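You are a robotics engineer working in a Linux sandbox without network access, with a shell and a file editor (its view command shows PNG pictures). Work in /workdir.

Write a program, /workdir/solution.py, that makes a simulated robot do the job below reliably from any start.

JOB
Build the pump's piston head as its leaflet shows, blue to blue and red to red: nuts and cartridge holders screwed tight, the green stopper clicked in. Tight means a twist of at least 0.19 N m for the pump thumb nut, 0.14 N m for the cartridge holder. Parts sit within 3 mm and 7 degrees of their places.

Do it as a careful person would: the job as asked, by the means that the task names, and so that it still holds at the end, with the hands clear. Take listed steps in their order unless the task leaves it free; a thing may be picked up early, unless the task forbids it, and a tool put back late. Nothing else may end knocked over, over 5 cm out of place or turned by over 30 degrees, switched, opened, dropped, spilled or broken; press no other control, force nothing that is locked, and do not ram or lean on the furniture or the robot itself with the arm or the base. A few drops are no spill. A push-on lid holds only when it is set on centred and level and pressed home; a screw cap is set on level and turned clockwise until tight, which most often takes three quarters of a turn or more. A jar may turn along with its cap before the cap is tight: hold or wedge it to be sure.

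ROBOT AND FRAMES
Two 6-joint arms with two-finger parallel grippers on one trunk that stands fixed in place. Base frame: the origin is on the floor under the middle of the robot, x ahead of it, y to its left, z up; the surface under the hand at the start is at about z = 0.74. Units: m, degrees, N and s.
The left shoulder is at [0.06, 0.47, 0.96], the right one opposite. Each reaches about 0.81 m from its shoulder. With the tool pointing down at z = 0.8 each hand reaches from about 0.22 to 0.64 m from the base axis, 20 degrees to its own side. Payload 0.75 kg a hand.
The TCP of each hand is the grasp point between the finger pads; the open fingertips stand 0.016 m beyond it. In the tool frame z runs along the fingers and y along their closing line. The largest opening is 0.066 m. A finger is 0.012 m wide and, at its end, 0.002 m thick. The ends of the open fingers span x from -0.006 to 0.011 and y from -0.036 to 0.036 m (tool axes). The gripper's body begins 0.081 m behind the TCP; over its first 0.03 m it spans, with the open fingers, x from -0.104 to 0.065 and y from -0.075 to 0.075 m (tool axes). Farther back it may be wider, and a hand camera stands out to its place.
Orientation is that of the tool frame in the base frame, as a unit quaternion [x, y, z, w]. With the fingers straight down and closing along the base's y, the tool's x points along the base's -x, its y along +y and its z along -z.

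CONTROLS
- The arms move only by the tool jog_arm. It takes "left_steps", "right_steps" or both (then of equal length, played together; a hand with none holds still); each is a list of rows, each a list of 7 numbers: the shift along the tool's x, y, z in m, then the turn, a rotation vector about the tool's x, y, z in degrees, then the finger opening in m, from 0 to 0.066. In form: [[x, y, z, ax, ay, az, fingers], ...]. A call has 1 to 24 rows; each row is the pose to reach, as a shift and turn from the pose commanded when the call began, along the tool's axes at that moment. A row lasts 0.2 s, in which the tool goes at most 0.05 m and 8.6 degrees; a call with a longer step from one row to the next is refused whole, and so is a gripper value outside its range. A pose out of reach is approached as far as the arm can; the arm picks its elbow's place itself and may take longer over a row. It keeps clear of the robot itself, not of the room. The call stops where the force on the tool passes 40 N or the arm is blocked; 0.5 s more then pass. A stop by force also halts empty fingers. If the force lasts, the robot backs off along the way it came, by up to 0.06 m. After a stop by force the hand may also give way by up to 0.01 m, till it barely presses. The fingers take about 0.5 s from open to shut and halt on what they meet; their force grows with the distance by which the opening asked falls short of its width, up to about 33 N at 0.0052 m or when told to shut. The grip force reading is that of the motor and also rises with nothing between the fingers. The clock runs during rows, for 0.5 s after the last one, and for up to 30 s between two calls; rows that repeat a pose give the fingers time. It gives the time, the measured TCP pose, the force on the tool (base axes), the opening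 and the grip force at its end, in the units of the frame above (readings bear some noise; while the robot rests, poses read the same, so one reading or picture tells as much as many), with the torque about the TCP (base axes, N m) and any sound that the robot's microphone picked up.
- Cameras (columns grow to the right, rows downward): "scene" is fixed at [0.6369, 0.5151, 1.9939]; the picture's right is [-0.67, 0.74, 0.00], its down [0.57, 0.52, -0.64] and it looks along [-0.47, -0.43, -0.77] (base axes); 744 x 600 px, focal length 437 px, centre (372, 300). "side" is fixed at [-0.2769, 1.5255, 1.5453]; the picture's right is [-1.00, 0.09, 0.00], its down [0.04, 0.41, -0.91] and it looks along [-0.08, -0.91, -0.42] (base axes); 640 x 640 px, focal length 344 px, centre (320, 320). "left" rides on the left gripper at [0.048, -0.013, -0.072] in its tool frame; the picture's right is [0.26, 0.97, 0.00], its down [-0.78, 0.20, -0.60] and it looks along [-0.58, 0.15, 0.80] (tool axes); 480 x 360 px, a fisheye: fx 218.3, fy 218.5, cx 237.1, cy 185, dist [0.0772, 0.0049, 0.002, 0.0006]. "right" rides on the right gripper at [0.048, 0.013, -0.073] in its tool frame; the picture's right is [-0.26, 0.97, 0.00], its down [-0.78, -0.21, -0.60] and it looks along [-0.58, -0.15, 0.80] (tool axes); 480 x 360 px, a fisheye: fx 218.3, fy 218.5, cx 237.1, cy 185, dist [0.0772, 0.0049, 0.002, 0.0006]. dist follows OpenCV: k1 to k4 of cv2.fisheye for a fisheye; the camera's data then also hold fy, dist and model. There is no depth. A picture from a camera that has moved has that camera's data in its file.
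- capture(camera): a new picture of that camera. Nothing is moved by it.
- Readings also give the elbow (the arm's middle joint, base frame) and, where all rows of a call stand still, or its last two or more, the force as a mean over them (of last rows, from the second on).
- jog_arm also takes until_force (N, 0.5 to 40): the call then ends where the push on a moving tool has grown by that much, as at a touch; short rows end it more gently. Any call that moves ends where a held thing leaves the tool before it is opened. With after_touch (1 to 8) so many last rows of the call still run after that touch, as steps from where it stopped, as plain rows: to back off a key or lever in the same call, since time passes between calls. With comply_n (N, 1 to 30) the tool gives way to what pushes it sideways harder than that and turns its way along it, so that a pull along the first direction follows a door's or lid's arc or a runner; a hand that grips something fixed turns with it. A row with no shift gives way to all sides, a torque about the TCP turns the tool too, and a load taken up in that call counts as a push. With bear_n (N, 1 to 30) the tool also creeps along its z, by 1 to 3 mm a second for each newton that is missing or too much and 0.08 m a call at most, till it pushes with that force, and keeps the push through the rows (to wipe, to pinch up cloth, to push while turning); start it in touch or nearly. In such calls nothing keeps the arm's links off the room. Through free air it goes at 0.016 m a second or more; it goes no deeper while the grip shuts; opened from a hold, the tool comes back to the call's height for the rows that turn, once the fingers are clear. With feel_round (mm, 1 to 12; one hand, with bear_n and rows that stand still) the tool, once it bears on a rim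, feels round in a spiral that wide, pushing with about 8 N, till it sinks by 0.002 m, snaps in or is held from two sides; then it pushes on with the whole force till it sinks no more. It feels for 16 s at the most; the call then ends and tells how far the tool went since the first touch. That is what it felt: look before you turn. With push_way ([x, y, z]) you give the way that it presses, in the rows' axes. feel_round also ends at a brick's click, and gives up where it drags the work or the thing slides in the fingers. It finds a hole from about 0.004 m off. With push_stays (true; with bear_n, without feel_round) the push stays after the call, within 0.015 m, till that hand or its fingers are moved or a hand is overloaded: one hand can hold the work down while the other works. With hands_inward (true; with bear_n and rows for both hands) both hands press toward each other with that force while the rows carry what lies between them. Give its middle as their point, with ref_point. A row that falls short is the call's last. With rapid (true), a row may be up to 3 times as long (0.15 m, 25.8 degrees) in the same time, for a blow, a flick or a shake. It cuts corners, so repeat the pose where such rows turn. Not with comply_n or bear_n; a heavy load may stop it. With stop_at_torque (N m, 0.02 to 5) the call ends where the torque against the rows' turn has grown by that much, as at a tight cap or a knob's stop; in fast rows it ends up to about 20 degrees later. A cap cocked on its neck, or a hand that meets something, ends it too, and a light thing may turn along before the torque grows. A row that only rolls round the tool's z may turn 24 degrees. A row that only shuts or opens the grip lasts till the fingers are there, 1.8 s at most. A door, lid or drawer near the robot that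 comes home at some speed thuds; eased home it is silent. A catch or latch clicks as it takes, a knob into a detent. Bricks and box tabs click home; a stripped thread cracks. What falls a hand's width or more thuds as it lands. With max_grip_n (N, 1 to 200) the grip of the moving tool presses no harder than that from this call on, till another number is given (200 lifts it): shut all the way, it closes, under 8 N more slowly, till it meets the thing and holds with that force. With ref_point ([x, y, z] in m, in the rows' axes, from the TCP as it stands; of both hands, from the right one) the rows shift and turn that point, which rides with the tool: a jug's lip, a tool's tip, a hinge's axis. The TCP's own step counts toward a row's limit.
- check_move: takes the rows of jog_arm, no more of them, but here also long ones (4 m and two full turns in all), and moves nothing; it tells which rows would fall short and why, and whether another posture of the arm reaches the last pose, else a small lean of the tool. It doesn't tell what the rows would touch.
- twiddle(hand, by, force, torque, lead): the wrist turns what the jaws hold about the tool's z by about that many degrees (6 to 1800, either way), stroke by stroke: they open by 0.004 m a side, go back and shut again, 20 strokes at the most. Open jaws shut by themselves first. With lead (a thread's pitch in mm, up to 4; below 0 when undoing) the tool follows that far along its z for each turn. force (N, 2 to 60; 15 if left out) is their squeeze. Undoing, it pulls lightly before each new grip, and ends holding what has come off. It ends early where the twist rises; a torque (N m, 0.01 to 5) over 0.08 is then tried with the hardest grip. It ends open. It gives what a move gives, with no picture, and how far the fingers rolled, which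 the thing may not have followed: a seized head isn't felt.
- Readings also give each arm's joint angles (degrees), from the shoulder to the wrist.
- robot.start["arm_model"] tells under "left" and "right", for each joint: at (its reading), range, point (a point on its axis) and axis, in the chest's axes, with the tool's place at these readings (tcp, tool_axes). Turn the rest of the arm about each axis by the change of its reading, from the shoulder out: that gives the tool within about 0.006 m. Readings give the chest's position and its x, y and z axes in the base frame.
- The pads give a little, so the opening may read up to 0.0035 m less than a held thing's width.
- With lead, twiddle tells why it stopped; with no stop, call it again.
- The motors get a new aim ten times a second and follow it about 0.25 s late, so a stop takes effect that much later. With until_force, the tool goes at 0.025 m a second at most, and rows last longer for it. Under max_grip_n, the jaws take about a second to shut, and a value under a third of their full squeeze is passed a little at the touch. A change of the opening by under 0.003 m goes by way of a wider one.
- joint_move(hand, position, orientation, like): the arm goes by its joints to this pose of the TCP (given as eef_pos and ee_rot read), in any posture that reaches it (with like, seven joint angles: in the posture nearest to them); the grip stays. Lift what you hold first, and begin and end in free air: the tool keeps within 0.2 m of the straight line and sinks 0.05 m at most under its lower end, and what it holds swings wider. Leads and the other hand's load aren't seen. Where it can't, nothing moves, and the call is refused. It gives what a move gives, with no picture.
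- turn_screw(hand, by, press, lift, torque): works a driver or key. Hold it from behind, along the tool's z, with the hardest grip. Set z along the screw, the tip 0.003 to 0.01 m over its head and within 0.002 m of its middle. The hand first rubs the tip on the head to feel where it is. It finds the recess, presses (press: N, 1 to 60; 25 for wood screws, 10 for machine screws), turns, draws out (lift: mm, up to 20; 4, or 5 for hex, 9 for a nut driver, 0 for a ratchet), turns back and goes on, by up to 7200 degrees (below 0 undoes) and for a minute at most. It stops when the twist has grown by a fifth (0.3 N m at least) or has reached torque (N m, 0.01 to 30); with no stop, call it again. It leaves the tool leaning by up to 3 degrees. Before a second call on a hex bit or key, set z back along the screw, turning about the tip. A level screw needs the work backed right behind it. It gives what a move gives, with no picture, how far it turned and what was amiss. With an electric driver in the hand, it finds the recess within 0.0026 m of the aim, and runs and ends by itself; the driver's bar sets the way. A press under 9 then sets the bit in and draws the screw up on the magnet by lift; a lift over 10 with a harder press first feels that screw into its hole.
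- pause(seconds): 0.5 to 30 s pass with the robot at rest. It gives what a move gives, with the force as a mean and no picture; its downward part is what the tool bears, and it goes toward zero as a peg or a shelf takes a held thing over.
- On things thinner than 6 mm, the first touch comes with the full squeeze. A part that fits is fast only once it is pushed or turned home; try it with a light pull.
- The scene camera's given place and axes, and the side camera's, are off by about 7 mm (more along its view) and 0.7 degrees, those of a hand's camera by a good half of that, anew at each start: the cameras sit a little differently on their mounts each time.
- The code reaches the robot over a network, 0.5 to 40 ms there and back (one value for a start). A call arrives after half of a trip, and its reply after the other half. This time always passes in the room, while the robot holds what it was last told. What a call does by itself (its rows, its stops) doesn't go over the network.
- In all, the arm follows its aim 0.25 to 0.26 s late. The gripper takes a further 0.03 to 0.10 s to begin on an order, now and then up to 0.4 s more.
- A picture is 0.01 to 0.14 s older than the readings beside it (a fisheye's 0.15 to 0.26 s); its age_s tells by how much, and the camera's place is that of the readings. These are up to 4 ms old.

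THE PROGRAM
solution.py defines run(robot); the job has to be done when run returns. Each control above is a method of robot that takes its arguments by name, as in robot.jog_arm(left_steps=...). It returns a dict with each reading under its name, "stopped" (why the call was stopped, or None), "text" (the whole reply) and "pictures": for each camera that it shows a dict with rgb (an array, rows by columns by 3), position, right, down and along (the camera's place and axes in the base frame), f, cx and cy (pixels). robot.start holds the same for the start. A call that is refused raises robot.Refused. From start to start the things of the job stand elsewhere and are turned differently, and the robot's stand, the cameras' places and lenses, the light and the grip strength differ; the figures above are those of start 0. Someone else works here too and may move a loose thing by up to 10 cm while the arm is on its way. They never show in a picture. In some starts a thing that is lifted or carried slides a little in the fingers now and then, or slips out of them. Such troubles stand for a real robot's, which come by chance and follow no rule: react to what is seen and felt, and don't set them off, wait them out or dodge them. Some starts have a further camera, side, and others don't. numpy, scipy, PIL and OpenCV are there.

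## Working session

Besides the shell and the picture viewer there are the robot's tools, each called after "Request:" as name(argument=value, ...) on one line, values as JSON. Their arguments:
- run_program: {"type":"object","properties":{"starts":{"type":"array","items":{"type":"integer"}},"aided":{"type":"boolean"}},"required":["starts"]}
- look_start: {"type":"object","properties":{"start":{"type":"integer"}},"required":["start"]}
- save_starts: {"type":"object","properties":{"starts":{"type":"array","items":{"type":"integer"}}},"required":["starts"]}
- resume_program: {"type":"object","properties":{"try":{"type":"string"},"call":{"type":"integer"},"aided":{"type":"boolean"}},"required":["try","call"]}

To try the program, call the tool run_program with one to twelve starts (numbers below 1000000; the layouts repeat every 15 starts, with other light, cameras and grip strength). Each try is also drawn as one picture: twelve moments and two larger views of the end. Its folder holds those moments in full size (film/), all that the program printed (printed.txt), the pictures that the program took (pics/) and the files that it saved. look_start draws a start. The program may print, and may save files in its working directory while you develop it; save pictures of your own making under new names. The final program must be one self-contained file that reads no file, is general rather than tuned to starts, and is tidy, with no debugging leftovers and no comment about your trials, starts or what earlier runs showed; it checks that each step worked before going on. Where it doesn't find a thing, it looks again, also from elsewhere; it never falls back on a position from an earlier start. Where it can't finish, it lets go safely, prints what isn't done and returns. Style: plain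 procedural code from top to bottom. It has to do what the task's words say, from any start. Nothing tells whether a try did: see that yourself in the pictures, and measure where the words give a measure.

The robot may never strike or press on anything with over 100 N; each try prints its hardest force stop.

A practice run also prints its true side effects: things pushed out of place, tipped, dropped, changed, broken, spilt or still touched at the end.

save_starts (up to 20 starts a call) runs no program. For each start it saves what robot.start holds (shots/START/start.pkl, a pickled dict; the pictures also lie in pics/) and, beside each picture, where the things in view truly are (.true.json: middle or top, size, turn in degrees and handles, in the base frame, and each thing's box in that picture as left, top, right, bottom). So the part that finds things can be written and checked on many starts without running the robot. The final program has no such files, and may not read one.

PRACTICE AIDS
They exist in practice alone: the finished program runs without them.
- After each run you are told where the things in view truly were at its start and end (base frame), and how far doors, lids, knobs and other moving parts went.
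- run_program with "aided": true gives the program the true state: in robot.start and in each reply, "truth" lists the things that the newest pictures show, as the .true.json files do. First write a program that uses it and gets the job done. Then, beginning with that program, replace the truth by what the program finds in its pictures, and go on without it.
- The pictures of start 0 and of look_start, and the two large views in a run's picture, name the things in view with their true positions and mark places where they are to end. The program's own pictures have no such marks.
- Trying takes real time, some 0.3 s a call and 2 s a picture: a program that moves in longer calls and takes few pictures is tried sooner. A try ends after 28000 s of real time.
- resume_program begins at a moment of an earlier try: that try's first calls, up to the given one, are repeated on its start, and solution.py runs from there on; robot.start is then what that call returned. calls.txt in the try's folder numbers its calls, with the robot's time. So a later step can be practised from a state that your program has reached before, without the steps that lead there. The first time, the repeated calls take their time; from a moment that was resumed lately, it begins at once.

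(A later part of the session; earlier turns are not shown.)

View /workdir/runs/002_start0/film.png

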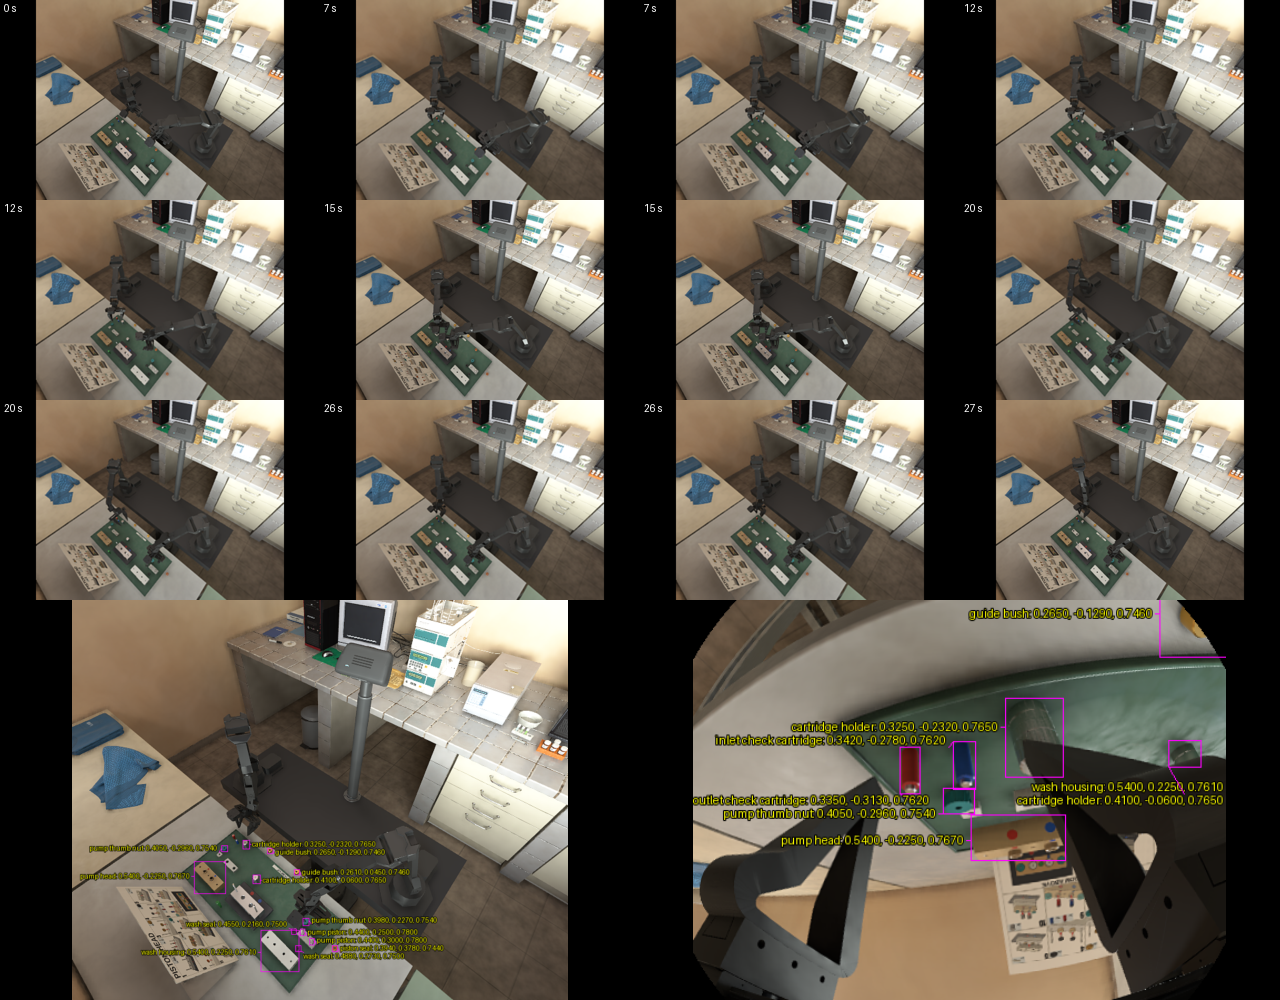

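```bash
cd /workdir; cat > mont.py <<'EOF'
import sys,cv2,numpy as np,glob,os
def mont(ims,cols,out='v/a.png'):
    h=max(i.shape[0] for i in ims); w=max(i.shape[1] for i in ims)
    ims=[cv2.copyMakeBorder(i,0,h-i.shape[0],0,w-i.shape[1],cv2.BORDER_CONSTANT) for i in ims]
    while len(ims)%cols: ims.append(np.zeros_like(ims[0]))
    cv2.imwrite(out,np.vstack([np.hstack(ims[i:i+cols]) for i in range(0,len(ims),cols)]))
if __name__=='__main__':
    run,out,scale,cols=sys.argv[1],sys.argv[2],float(sys.argv[3]),int(sys.argv[4])
    run=glob.glob(f'runs/{run}*')[0]
    ims=[]
    fs=[]
    allf=sorted(glob.glob(f'{run}/pics/*.png'),key=lambda f:int(os.path.basename(f).split('_')[0]))
    for n in sys.argv[5:]:
        a,b=(n.split('-')+[n])[:2]
        fs+=[f for f in allf if int(a)<=int(os.path.basename(f).split('_')[0])<=int(b)]
    for f in fs:
        a=cv2.imread(f)
        if a.shape[0]==360: a=a[::-1,::-1]
        else: a=cv2.resize(a,(480,360),interpolation=cv2.INTER_AREA)
        a=cv2.resize(a,None,fx=scale,fy=scale,interpolation=cv2.INTER_CUBIC)
        cv2.putText(a,os.path.basename(f)[:-4],(5,18),0,.55,(0,255,255),1); ims.append(a)
    mont(ims,cols,f'v/{out}.png')
EOF
python3 mont.py 002 a 2 2 7 16; python3 mont.py 002 b 1.6 2 21 24 28 31 33 35
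```

```text
(no output)
```

View /workdir/v/a.png

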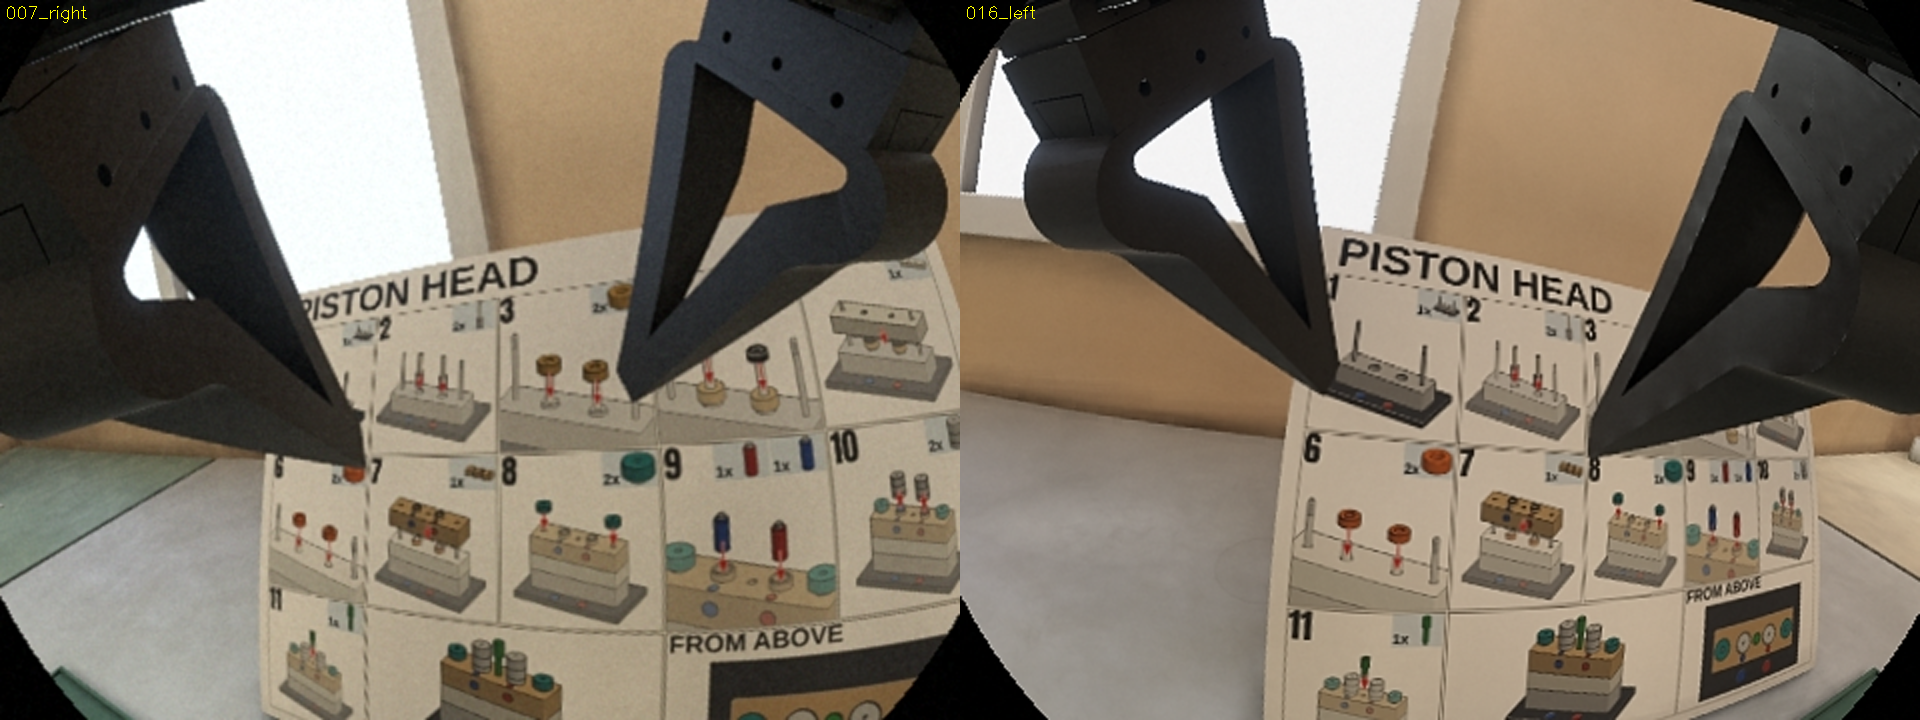

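View /workdir/v/b.png

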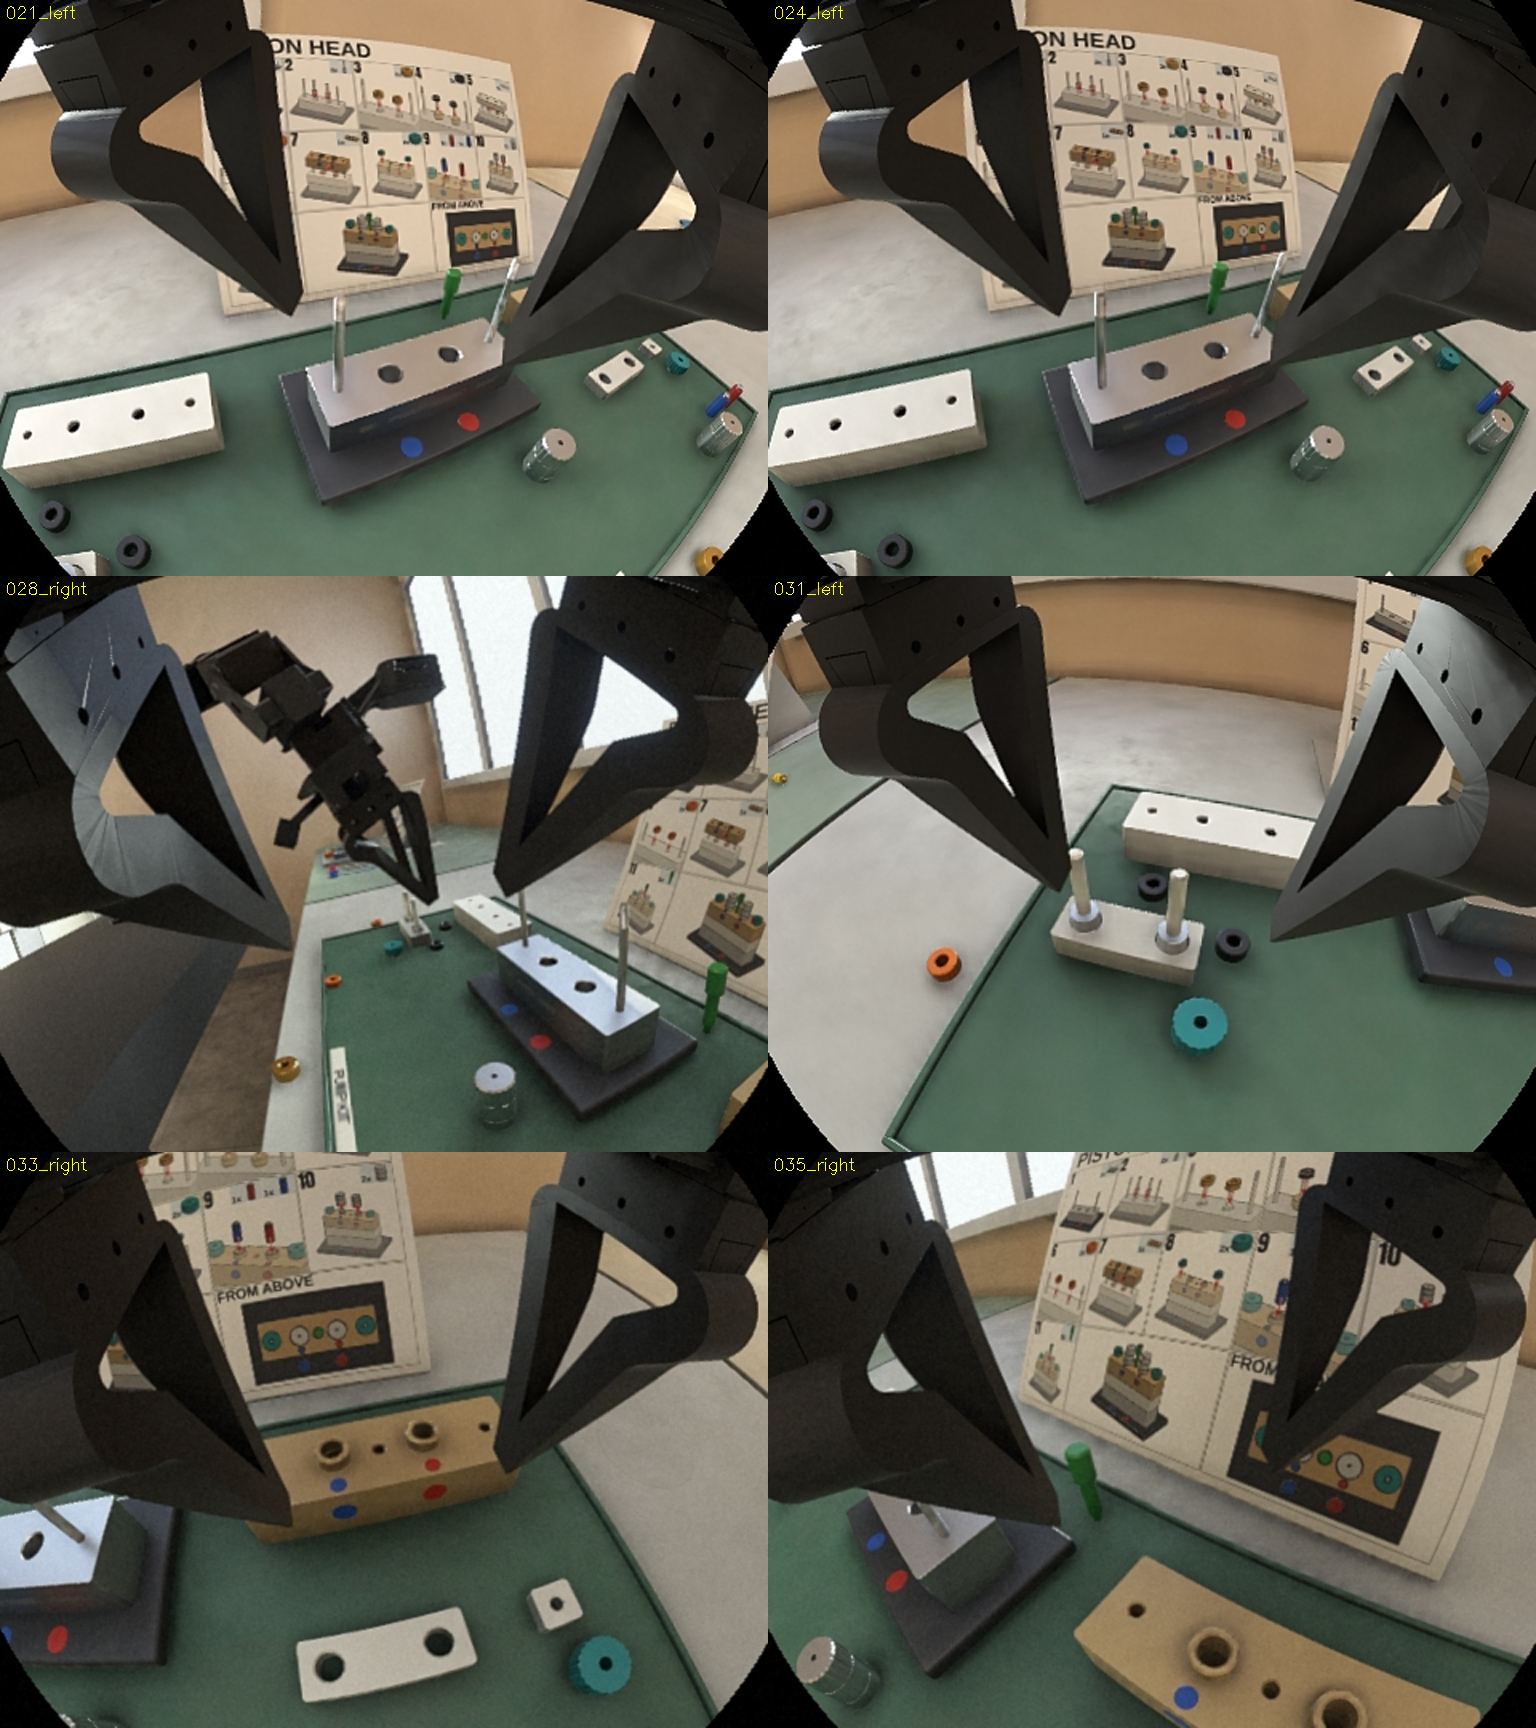

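```bash
cd /workdir; cat > kin0.py <<'EOF'
import numpy as np, pickle, time
from scipy.spatial.transform import Rotation as Rot
D=np.pi/180
def rx(a): c,s=np.cos(a),np.sin(a); return np.array([[1,0,0],[0,c,-s],[0,s,c]])
def ry(a): c,s=np.cos(a),np.sin(a); return np.array([[c,0,s],[0,1,0],[-s,0,c]])
def rz(a): c,s=np.cos(a),np.sin(a); return np.array([[c,-s,0],[s,c,0],[0,0,1]])
def pose(p=(0,0,0),R=np.eye(3)):
    T=np.eye(4); T[:3,:3]=R; T[:3,3]=p; return T
def tool(az, lean, roll=0): return rz(az*D)@ry(np.pi-lean*D)@rz(roll*D)
SH={'left':np.array([.06,.47,.96]),'right':np.array([.06,-.47,.96])}
SG={'left':np.array([-1,1,1,-1,1,-1]),'right':np.ones(6)}
UX,UZ,L2,L3=.05955,.3,.3,.1997
L1=np.hypot(UX,UZ); BEND=np.arctan2(UX,UZ)
def fk(h,q,jac=False):
    R1=rz(q[0]); R2=R1@ry(q[1]); e=SH[h]+R2@[UX,0,UZ]; R3=R2@ry(q[2]-np.pi/2); w=e+R3[:,0]*L2
    R4=R3@rx(q[3]); R5=R4@ry(q[4]); R6=R5@rx(q[5]); p=w+R6[:,0]*L3
    T=pose(p,R6@ry(np.pi/2))
    if not jac: return T
    ax=np.array([[0,0,1],R1[:,1],R1[:,1],R3[:,0],R4[:,1],R5[:,0]]); pt=np.array([SH[h],SH[h],e,w,w,w])
    return T,np.vstack([np.cross(ax,p-pt).T,ax.T]),ax,pt
def ik(h,T):
    w=T[:3,3]-T[:3,2]*L3-SH[h]; d=np.linalg.norm(w); q0=np.arctan2(w[1],w[0])
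    el=np.arccos(np.clip((d*d-L1*L1-L2*L2)/(2*L1*L2),-1,1))
    q1=np.arctan2(np.hypot(w[0],w[1]),w[2])-np.arctan2(L2*np.sin(el),L1+L2*np.cos(el))-BEND; q2=el+BEND
    M=(rz(q0)@ry(q1+q2-np.pi/2)).T@T[:3,:3]@ry(-np.pi/2)
    return np.array([q0,q1,q2,np.arctan2(M[1,0],-M[2,0]),np.arccos(M[0,0]),np.arctan2(M[0,1],M[0,2])])
def readT(r,h): return pose(r[h+'_eef_pos'],Rot.from_quat(r[h+'_ee_rot']).as_matrix())
def diff(A,B): return np.r_[A[:3,3]-B[:3,3],Rot.from_matrix(A[:3,:3]@B[:3,:3].T).as_rotvec()]
def readq(r,h):
    q0=np.delete(r[h+'_joint angles'],2)*SG[h]*D; T,J,_,_=fk(h,q0,True)
    W=np.r_[[1/4e-5]*3,[1/6e-4]*3]
    return q0+np.linalg.lstsq(np.vstack([J*W[:,None],np.eye(6)/5e-4]),np.r_[diff(readT(r,h),T)*W,np.zeros(6)],rcond=None)[0]
EOF
python3 -c "
from kin0 import *
np.set_printoptions(precision=2,suppress=True,linewidth=150)
log=pickle.load(open('runs/002_start0/log.pkl','rb'))
for n,k,r in log:
    if n=='joint_move':
        h=k['hand']; q=np.delete(r[h+'_joint angles'],2)*SG[h]; qc=ik(h,pose(k['position'],Rot.from_quat(k['orientation']).as_matrix()))
        J=fk(h,q*D,True)[1]
        print(h[0],ik(h,readT(r,h))/D-q,(readq(r,h)-qc)/D, J.T@np.r_[r[h+'_contact_force'],r[h+'_ft_torque']])
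"
cat kin0.py > solution.py; cat >> solution.py <<'EOF'
def run(robot):
    log=[]; cmd={}; t0=time.time()
    def call(name,**k):
        r=getattr(robot,name)(**k); log.append((name,k,r,dict(cmd))); return r
    def jm(h,T):
        cmd[h]=T
        return call('joint_move',hand=h,position=T[:3,3].tolist(),orientation=Rot.from_matrix(T[:3,:3]).as_quat().tolist())
    def jog(paths):
        k={}
        for h,Ts in paths.items():
            rel=[np.linalg.inv(cmd[h])@T for T in Ts]
            k[h+'_steps']=[[*M[:3,3].tolist(),*Rot.from_matrix(M[:3,:3]).as_rotvec(degrees=True).tolist(),.066] for M in rel]; cmd[h]=Ts[-1]
        return call('jog_arm',**k)
    def goq(qs):
        a={h:ik(h,cmd[h]) for h in qs}
        n=int(max(np.abs(qs[h]-a[h]).sum() for h in qs)/(8*D))+1
        for i0 in range(0,n,24):
            jog({h:[fk(h,a[h]+(qs[h]-a[h])*(i+1)/n) for i in range(i0,min(n,i0+24))] for h in qs})
    def cap(c): return call('capture',camera=c)
    pis=np.mean([t['centre'] for t in robot.start['truth'] if t['name']=='pump piston'],0)
    B=np.array([pis[0]+.07,pis[1]-.275,0])
    def reach(h,p,daz=0,lo=10):
        az=np.arctan2(p[1]-SH[h][1],p[0]-SH[h][0])/D+daz
        for lean in range(lo,80,2):
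            T=pose(p,tool(az,lean))
            if np.linalg.norm(p-T[:3,2]*L3-SH[h])<.585: break
        return T
    T0={'left':reach('left',B+[-.06,.10,.94]),'right':reach('right',B+[-.06,-.10,.94])}
    for h in T0: jm(h,T0[h])
    q0={h:ik(h,T0[h]) for h in T0}
    sg=np.array([1,1,-1,1,1,1])
    seq=list(np.arange(.4,3.01,.4))+list(np.arange(2.5,-3.01,-.3))+list(np.arange(-2.6,2.01,.3))
    for i,a in enumerate(seq):
        goq({h:q0[h]+a*D*sg for h in q0})
        if i%3==0:
            call('pause',seconds=.5); cap('right')
        if i in(6,20):
            call('pause',seconds=.5);call('pause',seconds=1);call('pause',seconds=4)
    rng=np.random.default_rng(int(B[0]*1000+B[1]*100))
    for i in range(10):
        goq({h:ik(h,reach(h,B+[rng.uniform(-.2,-.03),s*rng.uniform(.1,.3),rng.uniform(.9,.98)],rng.uniform(-25,25),int(rng.uniform(0,30)))) for h,s in(('left',1),('right',-1))})
        call('pause',seconds=.5); cap('left'); cap('right')
    goq(q0); call('pause',seconds=.5)
    print('real',time.time()-t0, t0)
    pickle.dump((robot.start,log),open('log.pkl','wb'))
EOF
```

```text
r [ 0.03 -0.16  0.31  0.06 -0.22  0.08] [0.15 0.55 0.37 0.15 0.9  0.28] [-0.53  1.69  3.65  0.17  3.47  0.04]
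r [-0.02  0.12 -0.37  0.03  0.24  0.  ] [ 0.12  0.35  0.05 -0.14  0.42  0.32] [ 0.32 -2.22 -1.71 -0.12 -0.66 -0.06]
r [-0.01 -0.04 -0.05 -0.16  0.02  0.15] [-0.05  1.13 -0.67 -0.3   0.99  0.2 ] [-0.19  0.73  2.21 -0.07  2.61 -0.04]
r [ 0.03 -0.02  0.07  0.   -0.18  0.  ] [ 0.11  2.1  -0.09 -0.55  0.39  0.63] [-0.41  0.02 -2.55 -0.06 -1.35  0.09]
l [ 0.01  0.09 -0.15 -0.04  0.09  0.12] [ 0.19 -0.01  1.53 -0.3   0.07 -0.02] [ 0.99  2.16  4.56 -0.09  4.2  -0.05]
l [ 0.02  0.08 -0.07  0.04 -0.02 -0.1 ] [-0.11  0.51 -0.31 -0.06  0.7   0.07] [-0.86 -2.46 -2.16 -0.01 -1.02  0.02]
l [ 0.04 -0.03  0.02 -0.19 -0.09  0.08] [ 0.12  2.28 -0.3   0.21  0.41 -0.16] [-0.2   0.3  -2.8   0.01 -1.61 -0.  ]
l [ 0.02  0.02  0.    0.07  0.08 -0.11] [ 0.21 -0.01  1.29  0.05 -0.44  0.03] [0.53 1.04 3.97 0.09 2.53 0.02]
r [ 0.01 -0.11  0.13 -0.03 -0.22 -0.09] [-0.06  0.05  1.15 -0.17 -0.32  0.  ] [-0.62  1.05  3.41 -0.12  2.07 -0.  ]
r [ 0.02  0.   -0.06 -0.05  0.03  0.13] [ 0.18  2.14 -0.13 -0.48  0.2   0.25] [-0.91  0.77 -2.2   0.36 -1.36 -0.03]
l [-0.05  0.06  0.03  0.14 -0.   -0.2 ] [ 0.2   0.41 -0.49 -0.66  0.19  0.64] [ 0.27 -2.04 -1.9   0.39 -0.63 -0.05]
l [-0.02 -0.05 -0.    0.1   0.02 -0.23] [-0.23  2.25 -0.29  0.12  0.33 -0.02] [-0.41  0.24 -2.87  0.13 -1.7   0.02]
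r [-0.01  0.02  0.07  0.01 -0.13 -0.01] [ 0.02  0.23  0.74  0.31 -0.12 -0.43] [-0.12  0.63  2.96  0.16  1.73  0.05]
r [ 0.02 -0.04  0.02 -0.   -0.03  0.03] [ 0.11  0.29  0.77 -0.27  0.16  0.05] [ 0.44  0.7   3.   -0.1   2.12 -0.03]
r [ 0.07 -0.01  0.03 -0.25 -0.07  0.26] [-0.2   1.82 -0.24  0.35  0.18 -0.32] [ 0.37  0.21 -2.32 -0.17 -1.17  0.01]
r [ 0.04  0.09 -0.03 -0.17  0.18  0.34] [-0.1  -0.03 -0.35  1.04  0.44 -0.86] [ 0.05 -1.09 -0.93 -0.08  0.24  0.09]
```

Request:
run_program(starts=[0,2,3,5,9,13], aided=true)

```text
start 0: the program ran to its end; ended at 113 s after 120 calls; force stops 0; side effects: none; picture: runs/003_start0/film.png
truly, at the start (base frame, m): pump piston middle [0.44, 0.3, 0.78], turned -90.0 degrees; guide bush middle [0.261, 0.045, 0.746], turned -16.0 degrees; wash seal middle [0.455, 0.216, 0.75], turned 18.0 degrees; piston seal middle [0.394, 0.378, 0.744], turned -123.0 degrees; pump piston middle [0.44, 0.25, 0.78], turned -90.0 degrees; guide bush middle [0.265, -0.129, 0.746], turned -71.0 degrees; wash seal middle [0.488, 0.273, 0.75], turned -80.0 degrees; piston seal middle [0.311, 0.186, 0.75], turned 64.0 degrees; wash housing middle [0.54, 0.225, 0.761], turned -90.0 degrees; pump head middle [0.54, -0.225, 0.767], turned -90.0 degrees; inlet check cartridge middle [0.342, -0.278, 0.762], turned -88.0 degrees; outlet check cartridge middle [0.335, -0.313, 0.762], turned 106.0 degrees; pump thumb nut middle [0.398, 0.227, 0.754], turned -95.0 degrees; cartridge holder middle [0.41, -0.06, 0.765], turned 156.0 degrees; pump thumb nut middle [0.405, -0.296, 0.754], turned 26.0 degrees; cartridge holder middle [0.325, -0.232, 0.765], turned -51.0 degrees
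truly, at the end (base frame, m): pump piston middle [0.44, 0.3, 0.78], turned -90.0 degrees; guide bush middle [0.261, 0.045, 0.746], turned -16.0 degrees; wash seal middle [0.455, 0.216, 0.75], turned 18.0 degrees; piston seal middle [0.394, 0.378, 0.744], turned -123.0 degrees; pump piston middle [0.44, 0.25, 0.78], turned -90.0 degrees; guide bush middle [0.265, -0.129, 0.746], turned -71.0 degrees; wash seal middle [0.488, 0.273, 0.75], turned -80.0 degrees; piston seal middle [0.311, 0.186, 0.75], turned 64.0 degrees; wash housing middle [0.54, 0.225, 0.761], turned -90.0 degrees; pump head middle [0.54, -0.225, 0.767], turned -90.0 degrees; inlet check cartridge middle [0.342, -0.278, 0.762], turned -88.0 degrees; outlet check cartridge middle [0.335, -0.313, 0.762], turned 106.0 degrees; pump thumb nut middle [0.398, 0.227, 0.754], turned -95.0 degrees; cartridge holder middle [0.41, -0.06, 0.765], turned 156.0 degrees; pump thumb nut middle [0.405, -0.296, 0.754], turned 26.0 degrees; cartridge holder middle [0.325, -0.232, 0.765], turned -51.0 degrees
real 242.7458691596985 1797978133.8601284

start 2: the program ran to its end; ended at 114 s after 120 calls; force stops 0; side effects: none; picture: runs/003_start2/film.png
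truly, at the start (base frame, m): pump piston middle [0.49, 0.4, 0.78], turned -90.0 degrees; guide bush middle [0.401, 0.378, 0.752], turned 53.0 degrees; wash seal middle [0.331, 0.289, 0.744], turned 12.0 degrees; piston seal middle [0.308, 0.008, 0.744], turned 41.0 degrees; pump piston middle [0.49, 0.35, 0.78], turned -90.0 degrees; guide bush middle [0.313, 0.24, 0.746], turned -9.0 degrees; wash seal middle [0.639, 0.346, 0.75], turned -137.0 degrees; piston seal middle [0.313, 0.364, 0.744], turned 170.0 degrees; wash housing middle [0.577, 0.336, 0.761], turned 89.0 degrees; pump head middle [0.582, -0.172, 0.767], turned -137.0 degrees; inlet check cartridge middle [0.499, -0.298, 0.756], turned -47.0 degrees; outlet check cartridge middle [0.474, -0.226, 0.762], turned -146.0 degrees; pump thumb nut middle [0.403, 0.314, 0.754], turned 125.0 degrees; cartridge holder middle [0.409, -0.124, 0.765], turned -15.0 degrees; pump thumb nut middle [0.36, -0.008, 0.754], turned 169.0 degrees; cartridge holder middle [0.416, 0.054, 0.765], turned 149.0 degrees
truly, at the end (base frame, m): pump piston middle [0.49, 0.4, 0.78], turned -90.0 degrees; guide bush middle [0.401, 0.378, 0.752], turned 53.0 degrees; wash seal middle [0.331, 0.289, 0.744], turned 12.0 degrees; pump piston middle [0.49, 0.35, 0.78], turned -90.0 degrees; guide bush middle [0.313, 0.24, 0.746], turned -9.0 degrees; wash seal middle [0.639, 0.346, 0.75], turned -137.0 degrees; piston seal middle [0.313, 0.364, 0.744], turned 170.0 degrees; wash housing middle [0.577, 0.336, 0.761], turned 89.0 degrees; pump head middle [0.582, -0.172, 0.767], turned -137.0 degrees; inlet check cartridge middle [0.499, -0.298, 0.756], turned -47.0 degrees; pump thumb nut middle [0.403, 0.314, 0.754], turned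 125.0 degrees; cartridge holder middle [0.409, -0.124, 0.765], turned -15.0 degrees; pump thumb nut middle [0.36, -0.008, 0.754], turned 169.0 degrees; cartridge holder middle [0.416, 0.054, 0.765], turned 149.0 degrees; purge stopper middle [0.534, -0.05, 0.776], turned 132.0 degrees; pump drive block middle [0.555, 0.1, 0.809], turned -90.0 degrees
real 248.59326100349426 1797978136.236377

start 3: the program ran to its end; ended at 110 s after 120 calls; force stops 0; side effects: none; picture: runs/003_start3/film.png
truly, at the start (base frame, m): pump piston middle [0.49, 0.35, 0.78], turned -90.0 degrees; guide bush middle [0.425, 0.178, 0.752], turned -14.0 degrees; wash seal middle [0.307, 0.148, 0.744], turned -7.0 degrees; piston seal middle [0.43, 0.276, 0.75], turned -153.0 degrees; pump piston middle [0.49, 0.3, 0.78], turned -90.0 degrees; guide bush middle [0.381, -0.137, 0.752], turned -91.0 degrees; wash seal middle [0.391, 0.46, 0.744], turned -13.0 degrees; piston seal middle [0.412, 0.119, 0.75], turned 165.0 degrees; wash housing middle [0.528, 0.474, 0.755], turned 5.0 degrees; pump head middle [0.589, -0.144, 0.767], turned -105.0 degrees; inlet check cartridge middle [0.397, -0.204, 0.762], turned -146.0 degrees; outlet check cartridge middle [0.447, 0.097, 0.762], turned 126.0 degrees; pump thumb nut middle [0.31, 0.201, 0.748], turned -10.0 degrees; cartridge holder middle [0.444, -0.106, 0.765], turned 149.0 degrees; pump thumb nut middle [0.617, 0.205, 0.754], turned 95.0 degrees; cartridge holder middle [0.445, -0.377, 0.759], turned 144.0 degrees
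truly, at the end (base frame, m): pump piston middle [0.49, 0.35, 0.78], turned -90.0 degrees; guide bush middle [0.425, 0.178, 0.752], turned -14.0 degrees; wash seal middle [0.307, 0.148, 0.744], turned -7.0 degrees; piston seal middle [0.43, 0.276, 0.75], turned -153.0 degrees; pump piston middle [0.49, 0.3, 0.78], turned -90.0 degrees; guide bush middle [0.381, -0.137, 0.752], turned -91.0 degrees; piston seal middle [0.412, 0.119, 0.75], turned 165.0 degrees; wash housing middle [0.528, 0.474, 0.755], turned 5.0 degrees; pump head middle [0.589, -0.144, 0.767], turned -105.0 degrees; outlet check cartridge middle [0.447, 0.097, 0.762], turned 126.0 degrees; pump thumb nut middle [0.31, 0.201, 0.748], turned -10.0 degrees; cartridge holder middle [0.444, -0.106, 0.765], turned 149.0 degrees; pump thumb nut middle [0.617, 0.205, 0.754], turned 95.0 degrees; cartridge holder middle [0.445, -0.377, 0.759], turned 144.0 degrees; purge stopper middle [0.46, -0.203, 0.776], turned 37.0 degrees; pump drive block middle [0.555, 0.05, 0.809], turned -90.0 degrees
real 225.33058500289917 1797978194.773887

start 5: the program ran to its end; ended at 112 s after 121 calls; force stops 0; side effects: none; picture: runs/003_start5/film.png
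truly, at the start (base frame, m): pump piston middle [0.49, 0.3, 0.78], turned -90.0 degrees; guide bush middle [0.401, 0.128, 0.752], turned 27.0 degrees; wash seal middle [0.426, 0.329, 0.75], turned -80.0 degrees; piston seal middle [0.37, 0.325, 0.75], turned -46.0 degrees; pump piston middle [0.49, 0.25, 0.78], turned -90.0 degrees; guide bush middle [0.323, 0.152, 0.746], turned -3.0 degrees; wash seal middle [0.454, 0.084, 0.75], turned 56.0 degrees; piston seal middle [0.532, 0.26, 0.75], turned 66.0 degrees; wash housing middle [0.59, 0.225, 0.761], turned -90.0 degrees; pump head middle [0.59, -0.225, 0.767], turned -90.0 degrees; inlet check cartridge middle [0.444, 0.011, 0.762], turned 16.0 degrees; outlet check cartridge middle [0.445, -0.094, 0.762], turned 117.0 degrees; pump thumb nut middle [0.328, -0.024, 0.748], turned -82.0 degrees; cartridge holder middle [0.393, -0.053, 0.765], turned -122.0 degrees; pump thumb nut middle [0.437, -0.294, 0.754], turned 42.0 degrees; cartridge holder middle [0.39, -0.103, 0.765], turned -29.0 degrees
truly, at the end (base frame, m): pump piston middle [0.49, 0.3, 0.78], turned -90.0 degrees; guide bush middle [0.401, 0.128, 0.752], turned 27.0 degrees; wash seal middle [0.426, 0.329, 0.75], turned -80.0 degrees; piston seal middle [0.37, 0.325, 0.75], turned -46.0 degrees; pump piston middle [0.49, 0.25, 0.78], turned -90.0 degrees; guide bush middle [0.323, 0.152, 0.746], turned -3.0 degrees; wash seal middle [0.454, 0.084, 0.75], turned 56.0 degrees; piston seal middle [0.532, 0.26, 0.75], turned 66.0 degrees; wash housing middle [0.59, 0.225, 0.761], turned -90.0 degrees; pump head middle [0.59, -0.225, 0.767], turned -90.0 degrees; inlet check cartridge middle [0.444, 0.011, 0.762], turned 16.0 degrees; outlet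 check cartridge middle [0.445, -0.094, 0.762], turned 117.0 degrees; pump thumb nut middle [0.328, -0.024, 0.748], turned -82.0 degrees; cartridge holder middle [0.393, -0.053, 0.765], turned -122.0 degrees; pump thumb nut middle [0.437, -0.294, 0.754], turned 42.0 degrees; cartridge holder middle [0.39, -0.103, 0.765], turned -29.0 degrees
real 225.40039491653442 1797978201.2524471

start 9: the program ran to its end; ended at 111 s after 120 calls; force stops 0; side effects: none; picture: runs/003_start9/film.png
truly, at the start (base frame, m): pump piston middle [0.44, 0.25, 0.78], turned -90.0 degrees; guide bush middle [0.324, -0.042, 0.752], turned -18.0 degrees; wash seal middle [0.505, 0.221, 0.75], turned 79.0 degrees; piston seal middle [0.349, 0.164, 0.75], turned 83.0 degrees; pump piston middle [0.44, 0.2, 0.78], turned -90.0 degrees; guide bush middle [0.418, -0.171, 0.752], turned 93.0 degrees; wash seal middle [0.31, 0.275, 0.75], turned 117.0 degrees; piston seal middle [0.425, -0.027, 0.75], turned 105.0 degrees; wash housing middle [0.521, 0.101, 0.761], turned -1.0 degrees; pump head middle [0.54, -0.275, 0.767], turned -90.0 degrees; inlet check cartridge middle [0.264, -0.103, 0.756], turned -6.0 degrees; outlet check cartridge middle [0.463, -0.17, 0.762], turned -179.0 degrees; pump thumb nut middle [0.327, -0.257, 0.754], turned -18.0 degrees; cartridge holder middle [0.376, -0.094, 0.765], turned -74.0 degrees; pump thumb nut middle [0.375, -0.372, 0.754], turned 165.0 degrees; cartridge holder middle [0.404, -0.215, 0.765], turned -70.0 degrees
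truly, at the end (base frame, m): pump piston middle [0.44, 0.25, 0.78], turned -90.0 degrees; guide bush middle [0.324, -0.042, 0.752], turned -18.0 degrees; wash seal middle [0.505, 0.221, 0.75], turned 79.0 degrees; piston seal middle [0.349, 0.164, 0.75], turned 83.0 degrees; pump piston middle [0.44, 0.2, 0.78], turned -90.0 degrees; guide bush middle [0.418, -0.171, 0.752], turned 93.0 degrees; wash seal middle [0.31, 0.275, 0.75], turned 117.0 degrees; piston seal middle [0.425, -0.027, 0.75], turned 105.0 degrees; wash housing middle [0.521, 0.101, 0.761], turned -1.0 degrees; pump head middle [0.54, -0.275, 0.767], turned -90.0 degrees; inlet check cartridge middle [0.264, -0.103, 0.756], turned -6.0 degrees; outlet check cartridge middle [0.463, -0.17, 0.762], turned -179.0 degrees; pump thumb nut middle [0.327, -0.257, 0.754], turned -18.0 degrees; cartridge holder middle [0.376, -0.094, 0.765], turned -74.0 degrees; pump thumb nut middle [0.375, -0.372, 0.754], turned 165.0 degrees; cartridge holder middle [0.404, -0.215, 0.765], turned -70.0 degrees
real 236.37195682525635 1797978139.7466557

start 13: the program ran to its end; ended at 115 s after 120 calls; force stops 0; side effects: none; picture: runs/003_start13/film.png
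truly, at the start (base frame, m): pump piston middle [0.49, 0.25, 0.78], turned -90.0 degrees; guide bush middle [0.387, 0.021, 0.752], turned -151.0 degrees; wash seal middle [0.375, 0.252, 0.75], turned 36.0 degrees; piston seal middle [0.563, 0.282, 0.75], turned -62.0 degrees; pump piston middle [0.49, 0.2, 0.78], turned -90.0 degrees; guide bush middle [0.449, 0.104, 0.752], turned -59.0 degrees; wash seal middle [0.521, 0.359, 0.744], turned -104.0 degrees; piston seal middle [0.361, 0.1, 0.75], turned 71.0 degrees; wash housing middle [0.59, 0.175, 0.761], turned -90.0 degrees; pump head middle [0.59, -0.275, 0.767], turned -90.0 degrees; inlet check cartridge middle [0.418, -0.285, 0.762], turned 104.0 degrees; outlet check cartridge middle [0.43, -0.325, 0.762], turned 106.0 degrees; pump thumb nut middle [0.325, -0.194, 0.748], turned 4.0 degrees; cartridge holder middle [0.378, -0.308, 0.765], turned -76.0 degrees; pump thumb nut middle [0.647, -0.201, 0.754], turned 179.0 degrees; cartridge holder middle [0.37, -0.242, 0.765], turned -114.0 degrees
truly, at the end (base frame, m): pump piston middle [0.49, 0.25, 0.78], turned -90.0 degrees; guide bush middle [0.387, 0.021, 0.752], turned -151.0 degrees; wash seal middle [0.375, 0.252, 0.75], turned 36.0 degrees; piston seal middle [0.563, 0.282, 0.75], turned -62.0 degrees; pump piston middle [0.49, 0.2, 0.78], turned -90.0 degrees; guide bush middle [0.449, 0.104, 0.752], turned -59.0 degrees; wash seal middle [0.521, 0.359, 0.744], turned -104.0 degrees; piston seal middle [0.361, 0.1, 0.75], turned 71.0 degrees; wash housing middle [0.59, 0.175, 0.761], turned -90.0 degrees; pump head middle [0.59, -0.275, 0.767], turned -90.0 degrees; inlet check cartridge middle [0.418, -0.285, 0.762], turned 104.0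 degrees; outlet check cartridge middle [0.43, -0.325, 0.762], turned 106.0 degrees; pump thumb nut middle [0.325, -0.194, 0.748], turned 4.0 degrees; cartridge holder middle [0.378, -0.308, 0.765], turned -76.0 degrees; pump thumb nut middle [0.647, -0.201, 0.754], turned 179.0 degrees; cartridge holder middle [0.37, -0.242, 0.765], turned -114.0 degrees
real 241.20523023605347 1797978135.9822407
```

```bash
cd /workdir; tail -n2 runs/*/printed.txt | cut -c1-200
```

```text
==> runs/002_start0/printed.txt <==
right [0.29, -0.27, 0.81] [0.2913, -0.2702, 0.811] [ 0.45 -0.13  0.35] [56.9, 7.8, 0.0, 144.3, -68.3, 27.0, 119.3] [-0.1, 0.9, 3.6] 27.3
## capture 2.51 ['right']

==> runs/003_start0/printed.txt <==
real 242.7458691596985 1797978133.8601284

==> runs/003_start13/printed.txt <==
real 241.20523023605347 1797978135.9822407

==> runs/003_start2/printed.txt <==
real 248.59326100349426 1797978136.236377

==> runs/003_start3/printed.txt <==
real 225.33058500289917 1797978194.773887

==> runs/003_start5/printed.txt <==
real 225.40039491653442 1797978201.2524471

==> runs/003_start9/printed.txt <==
real 236.37195682525635 1797978139.7466557
```

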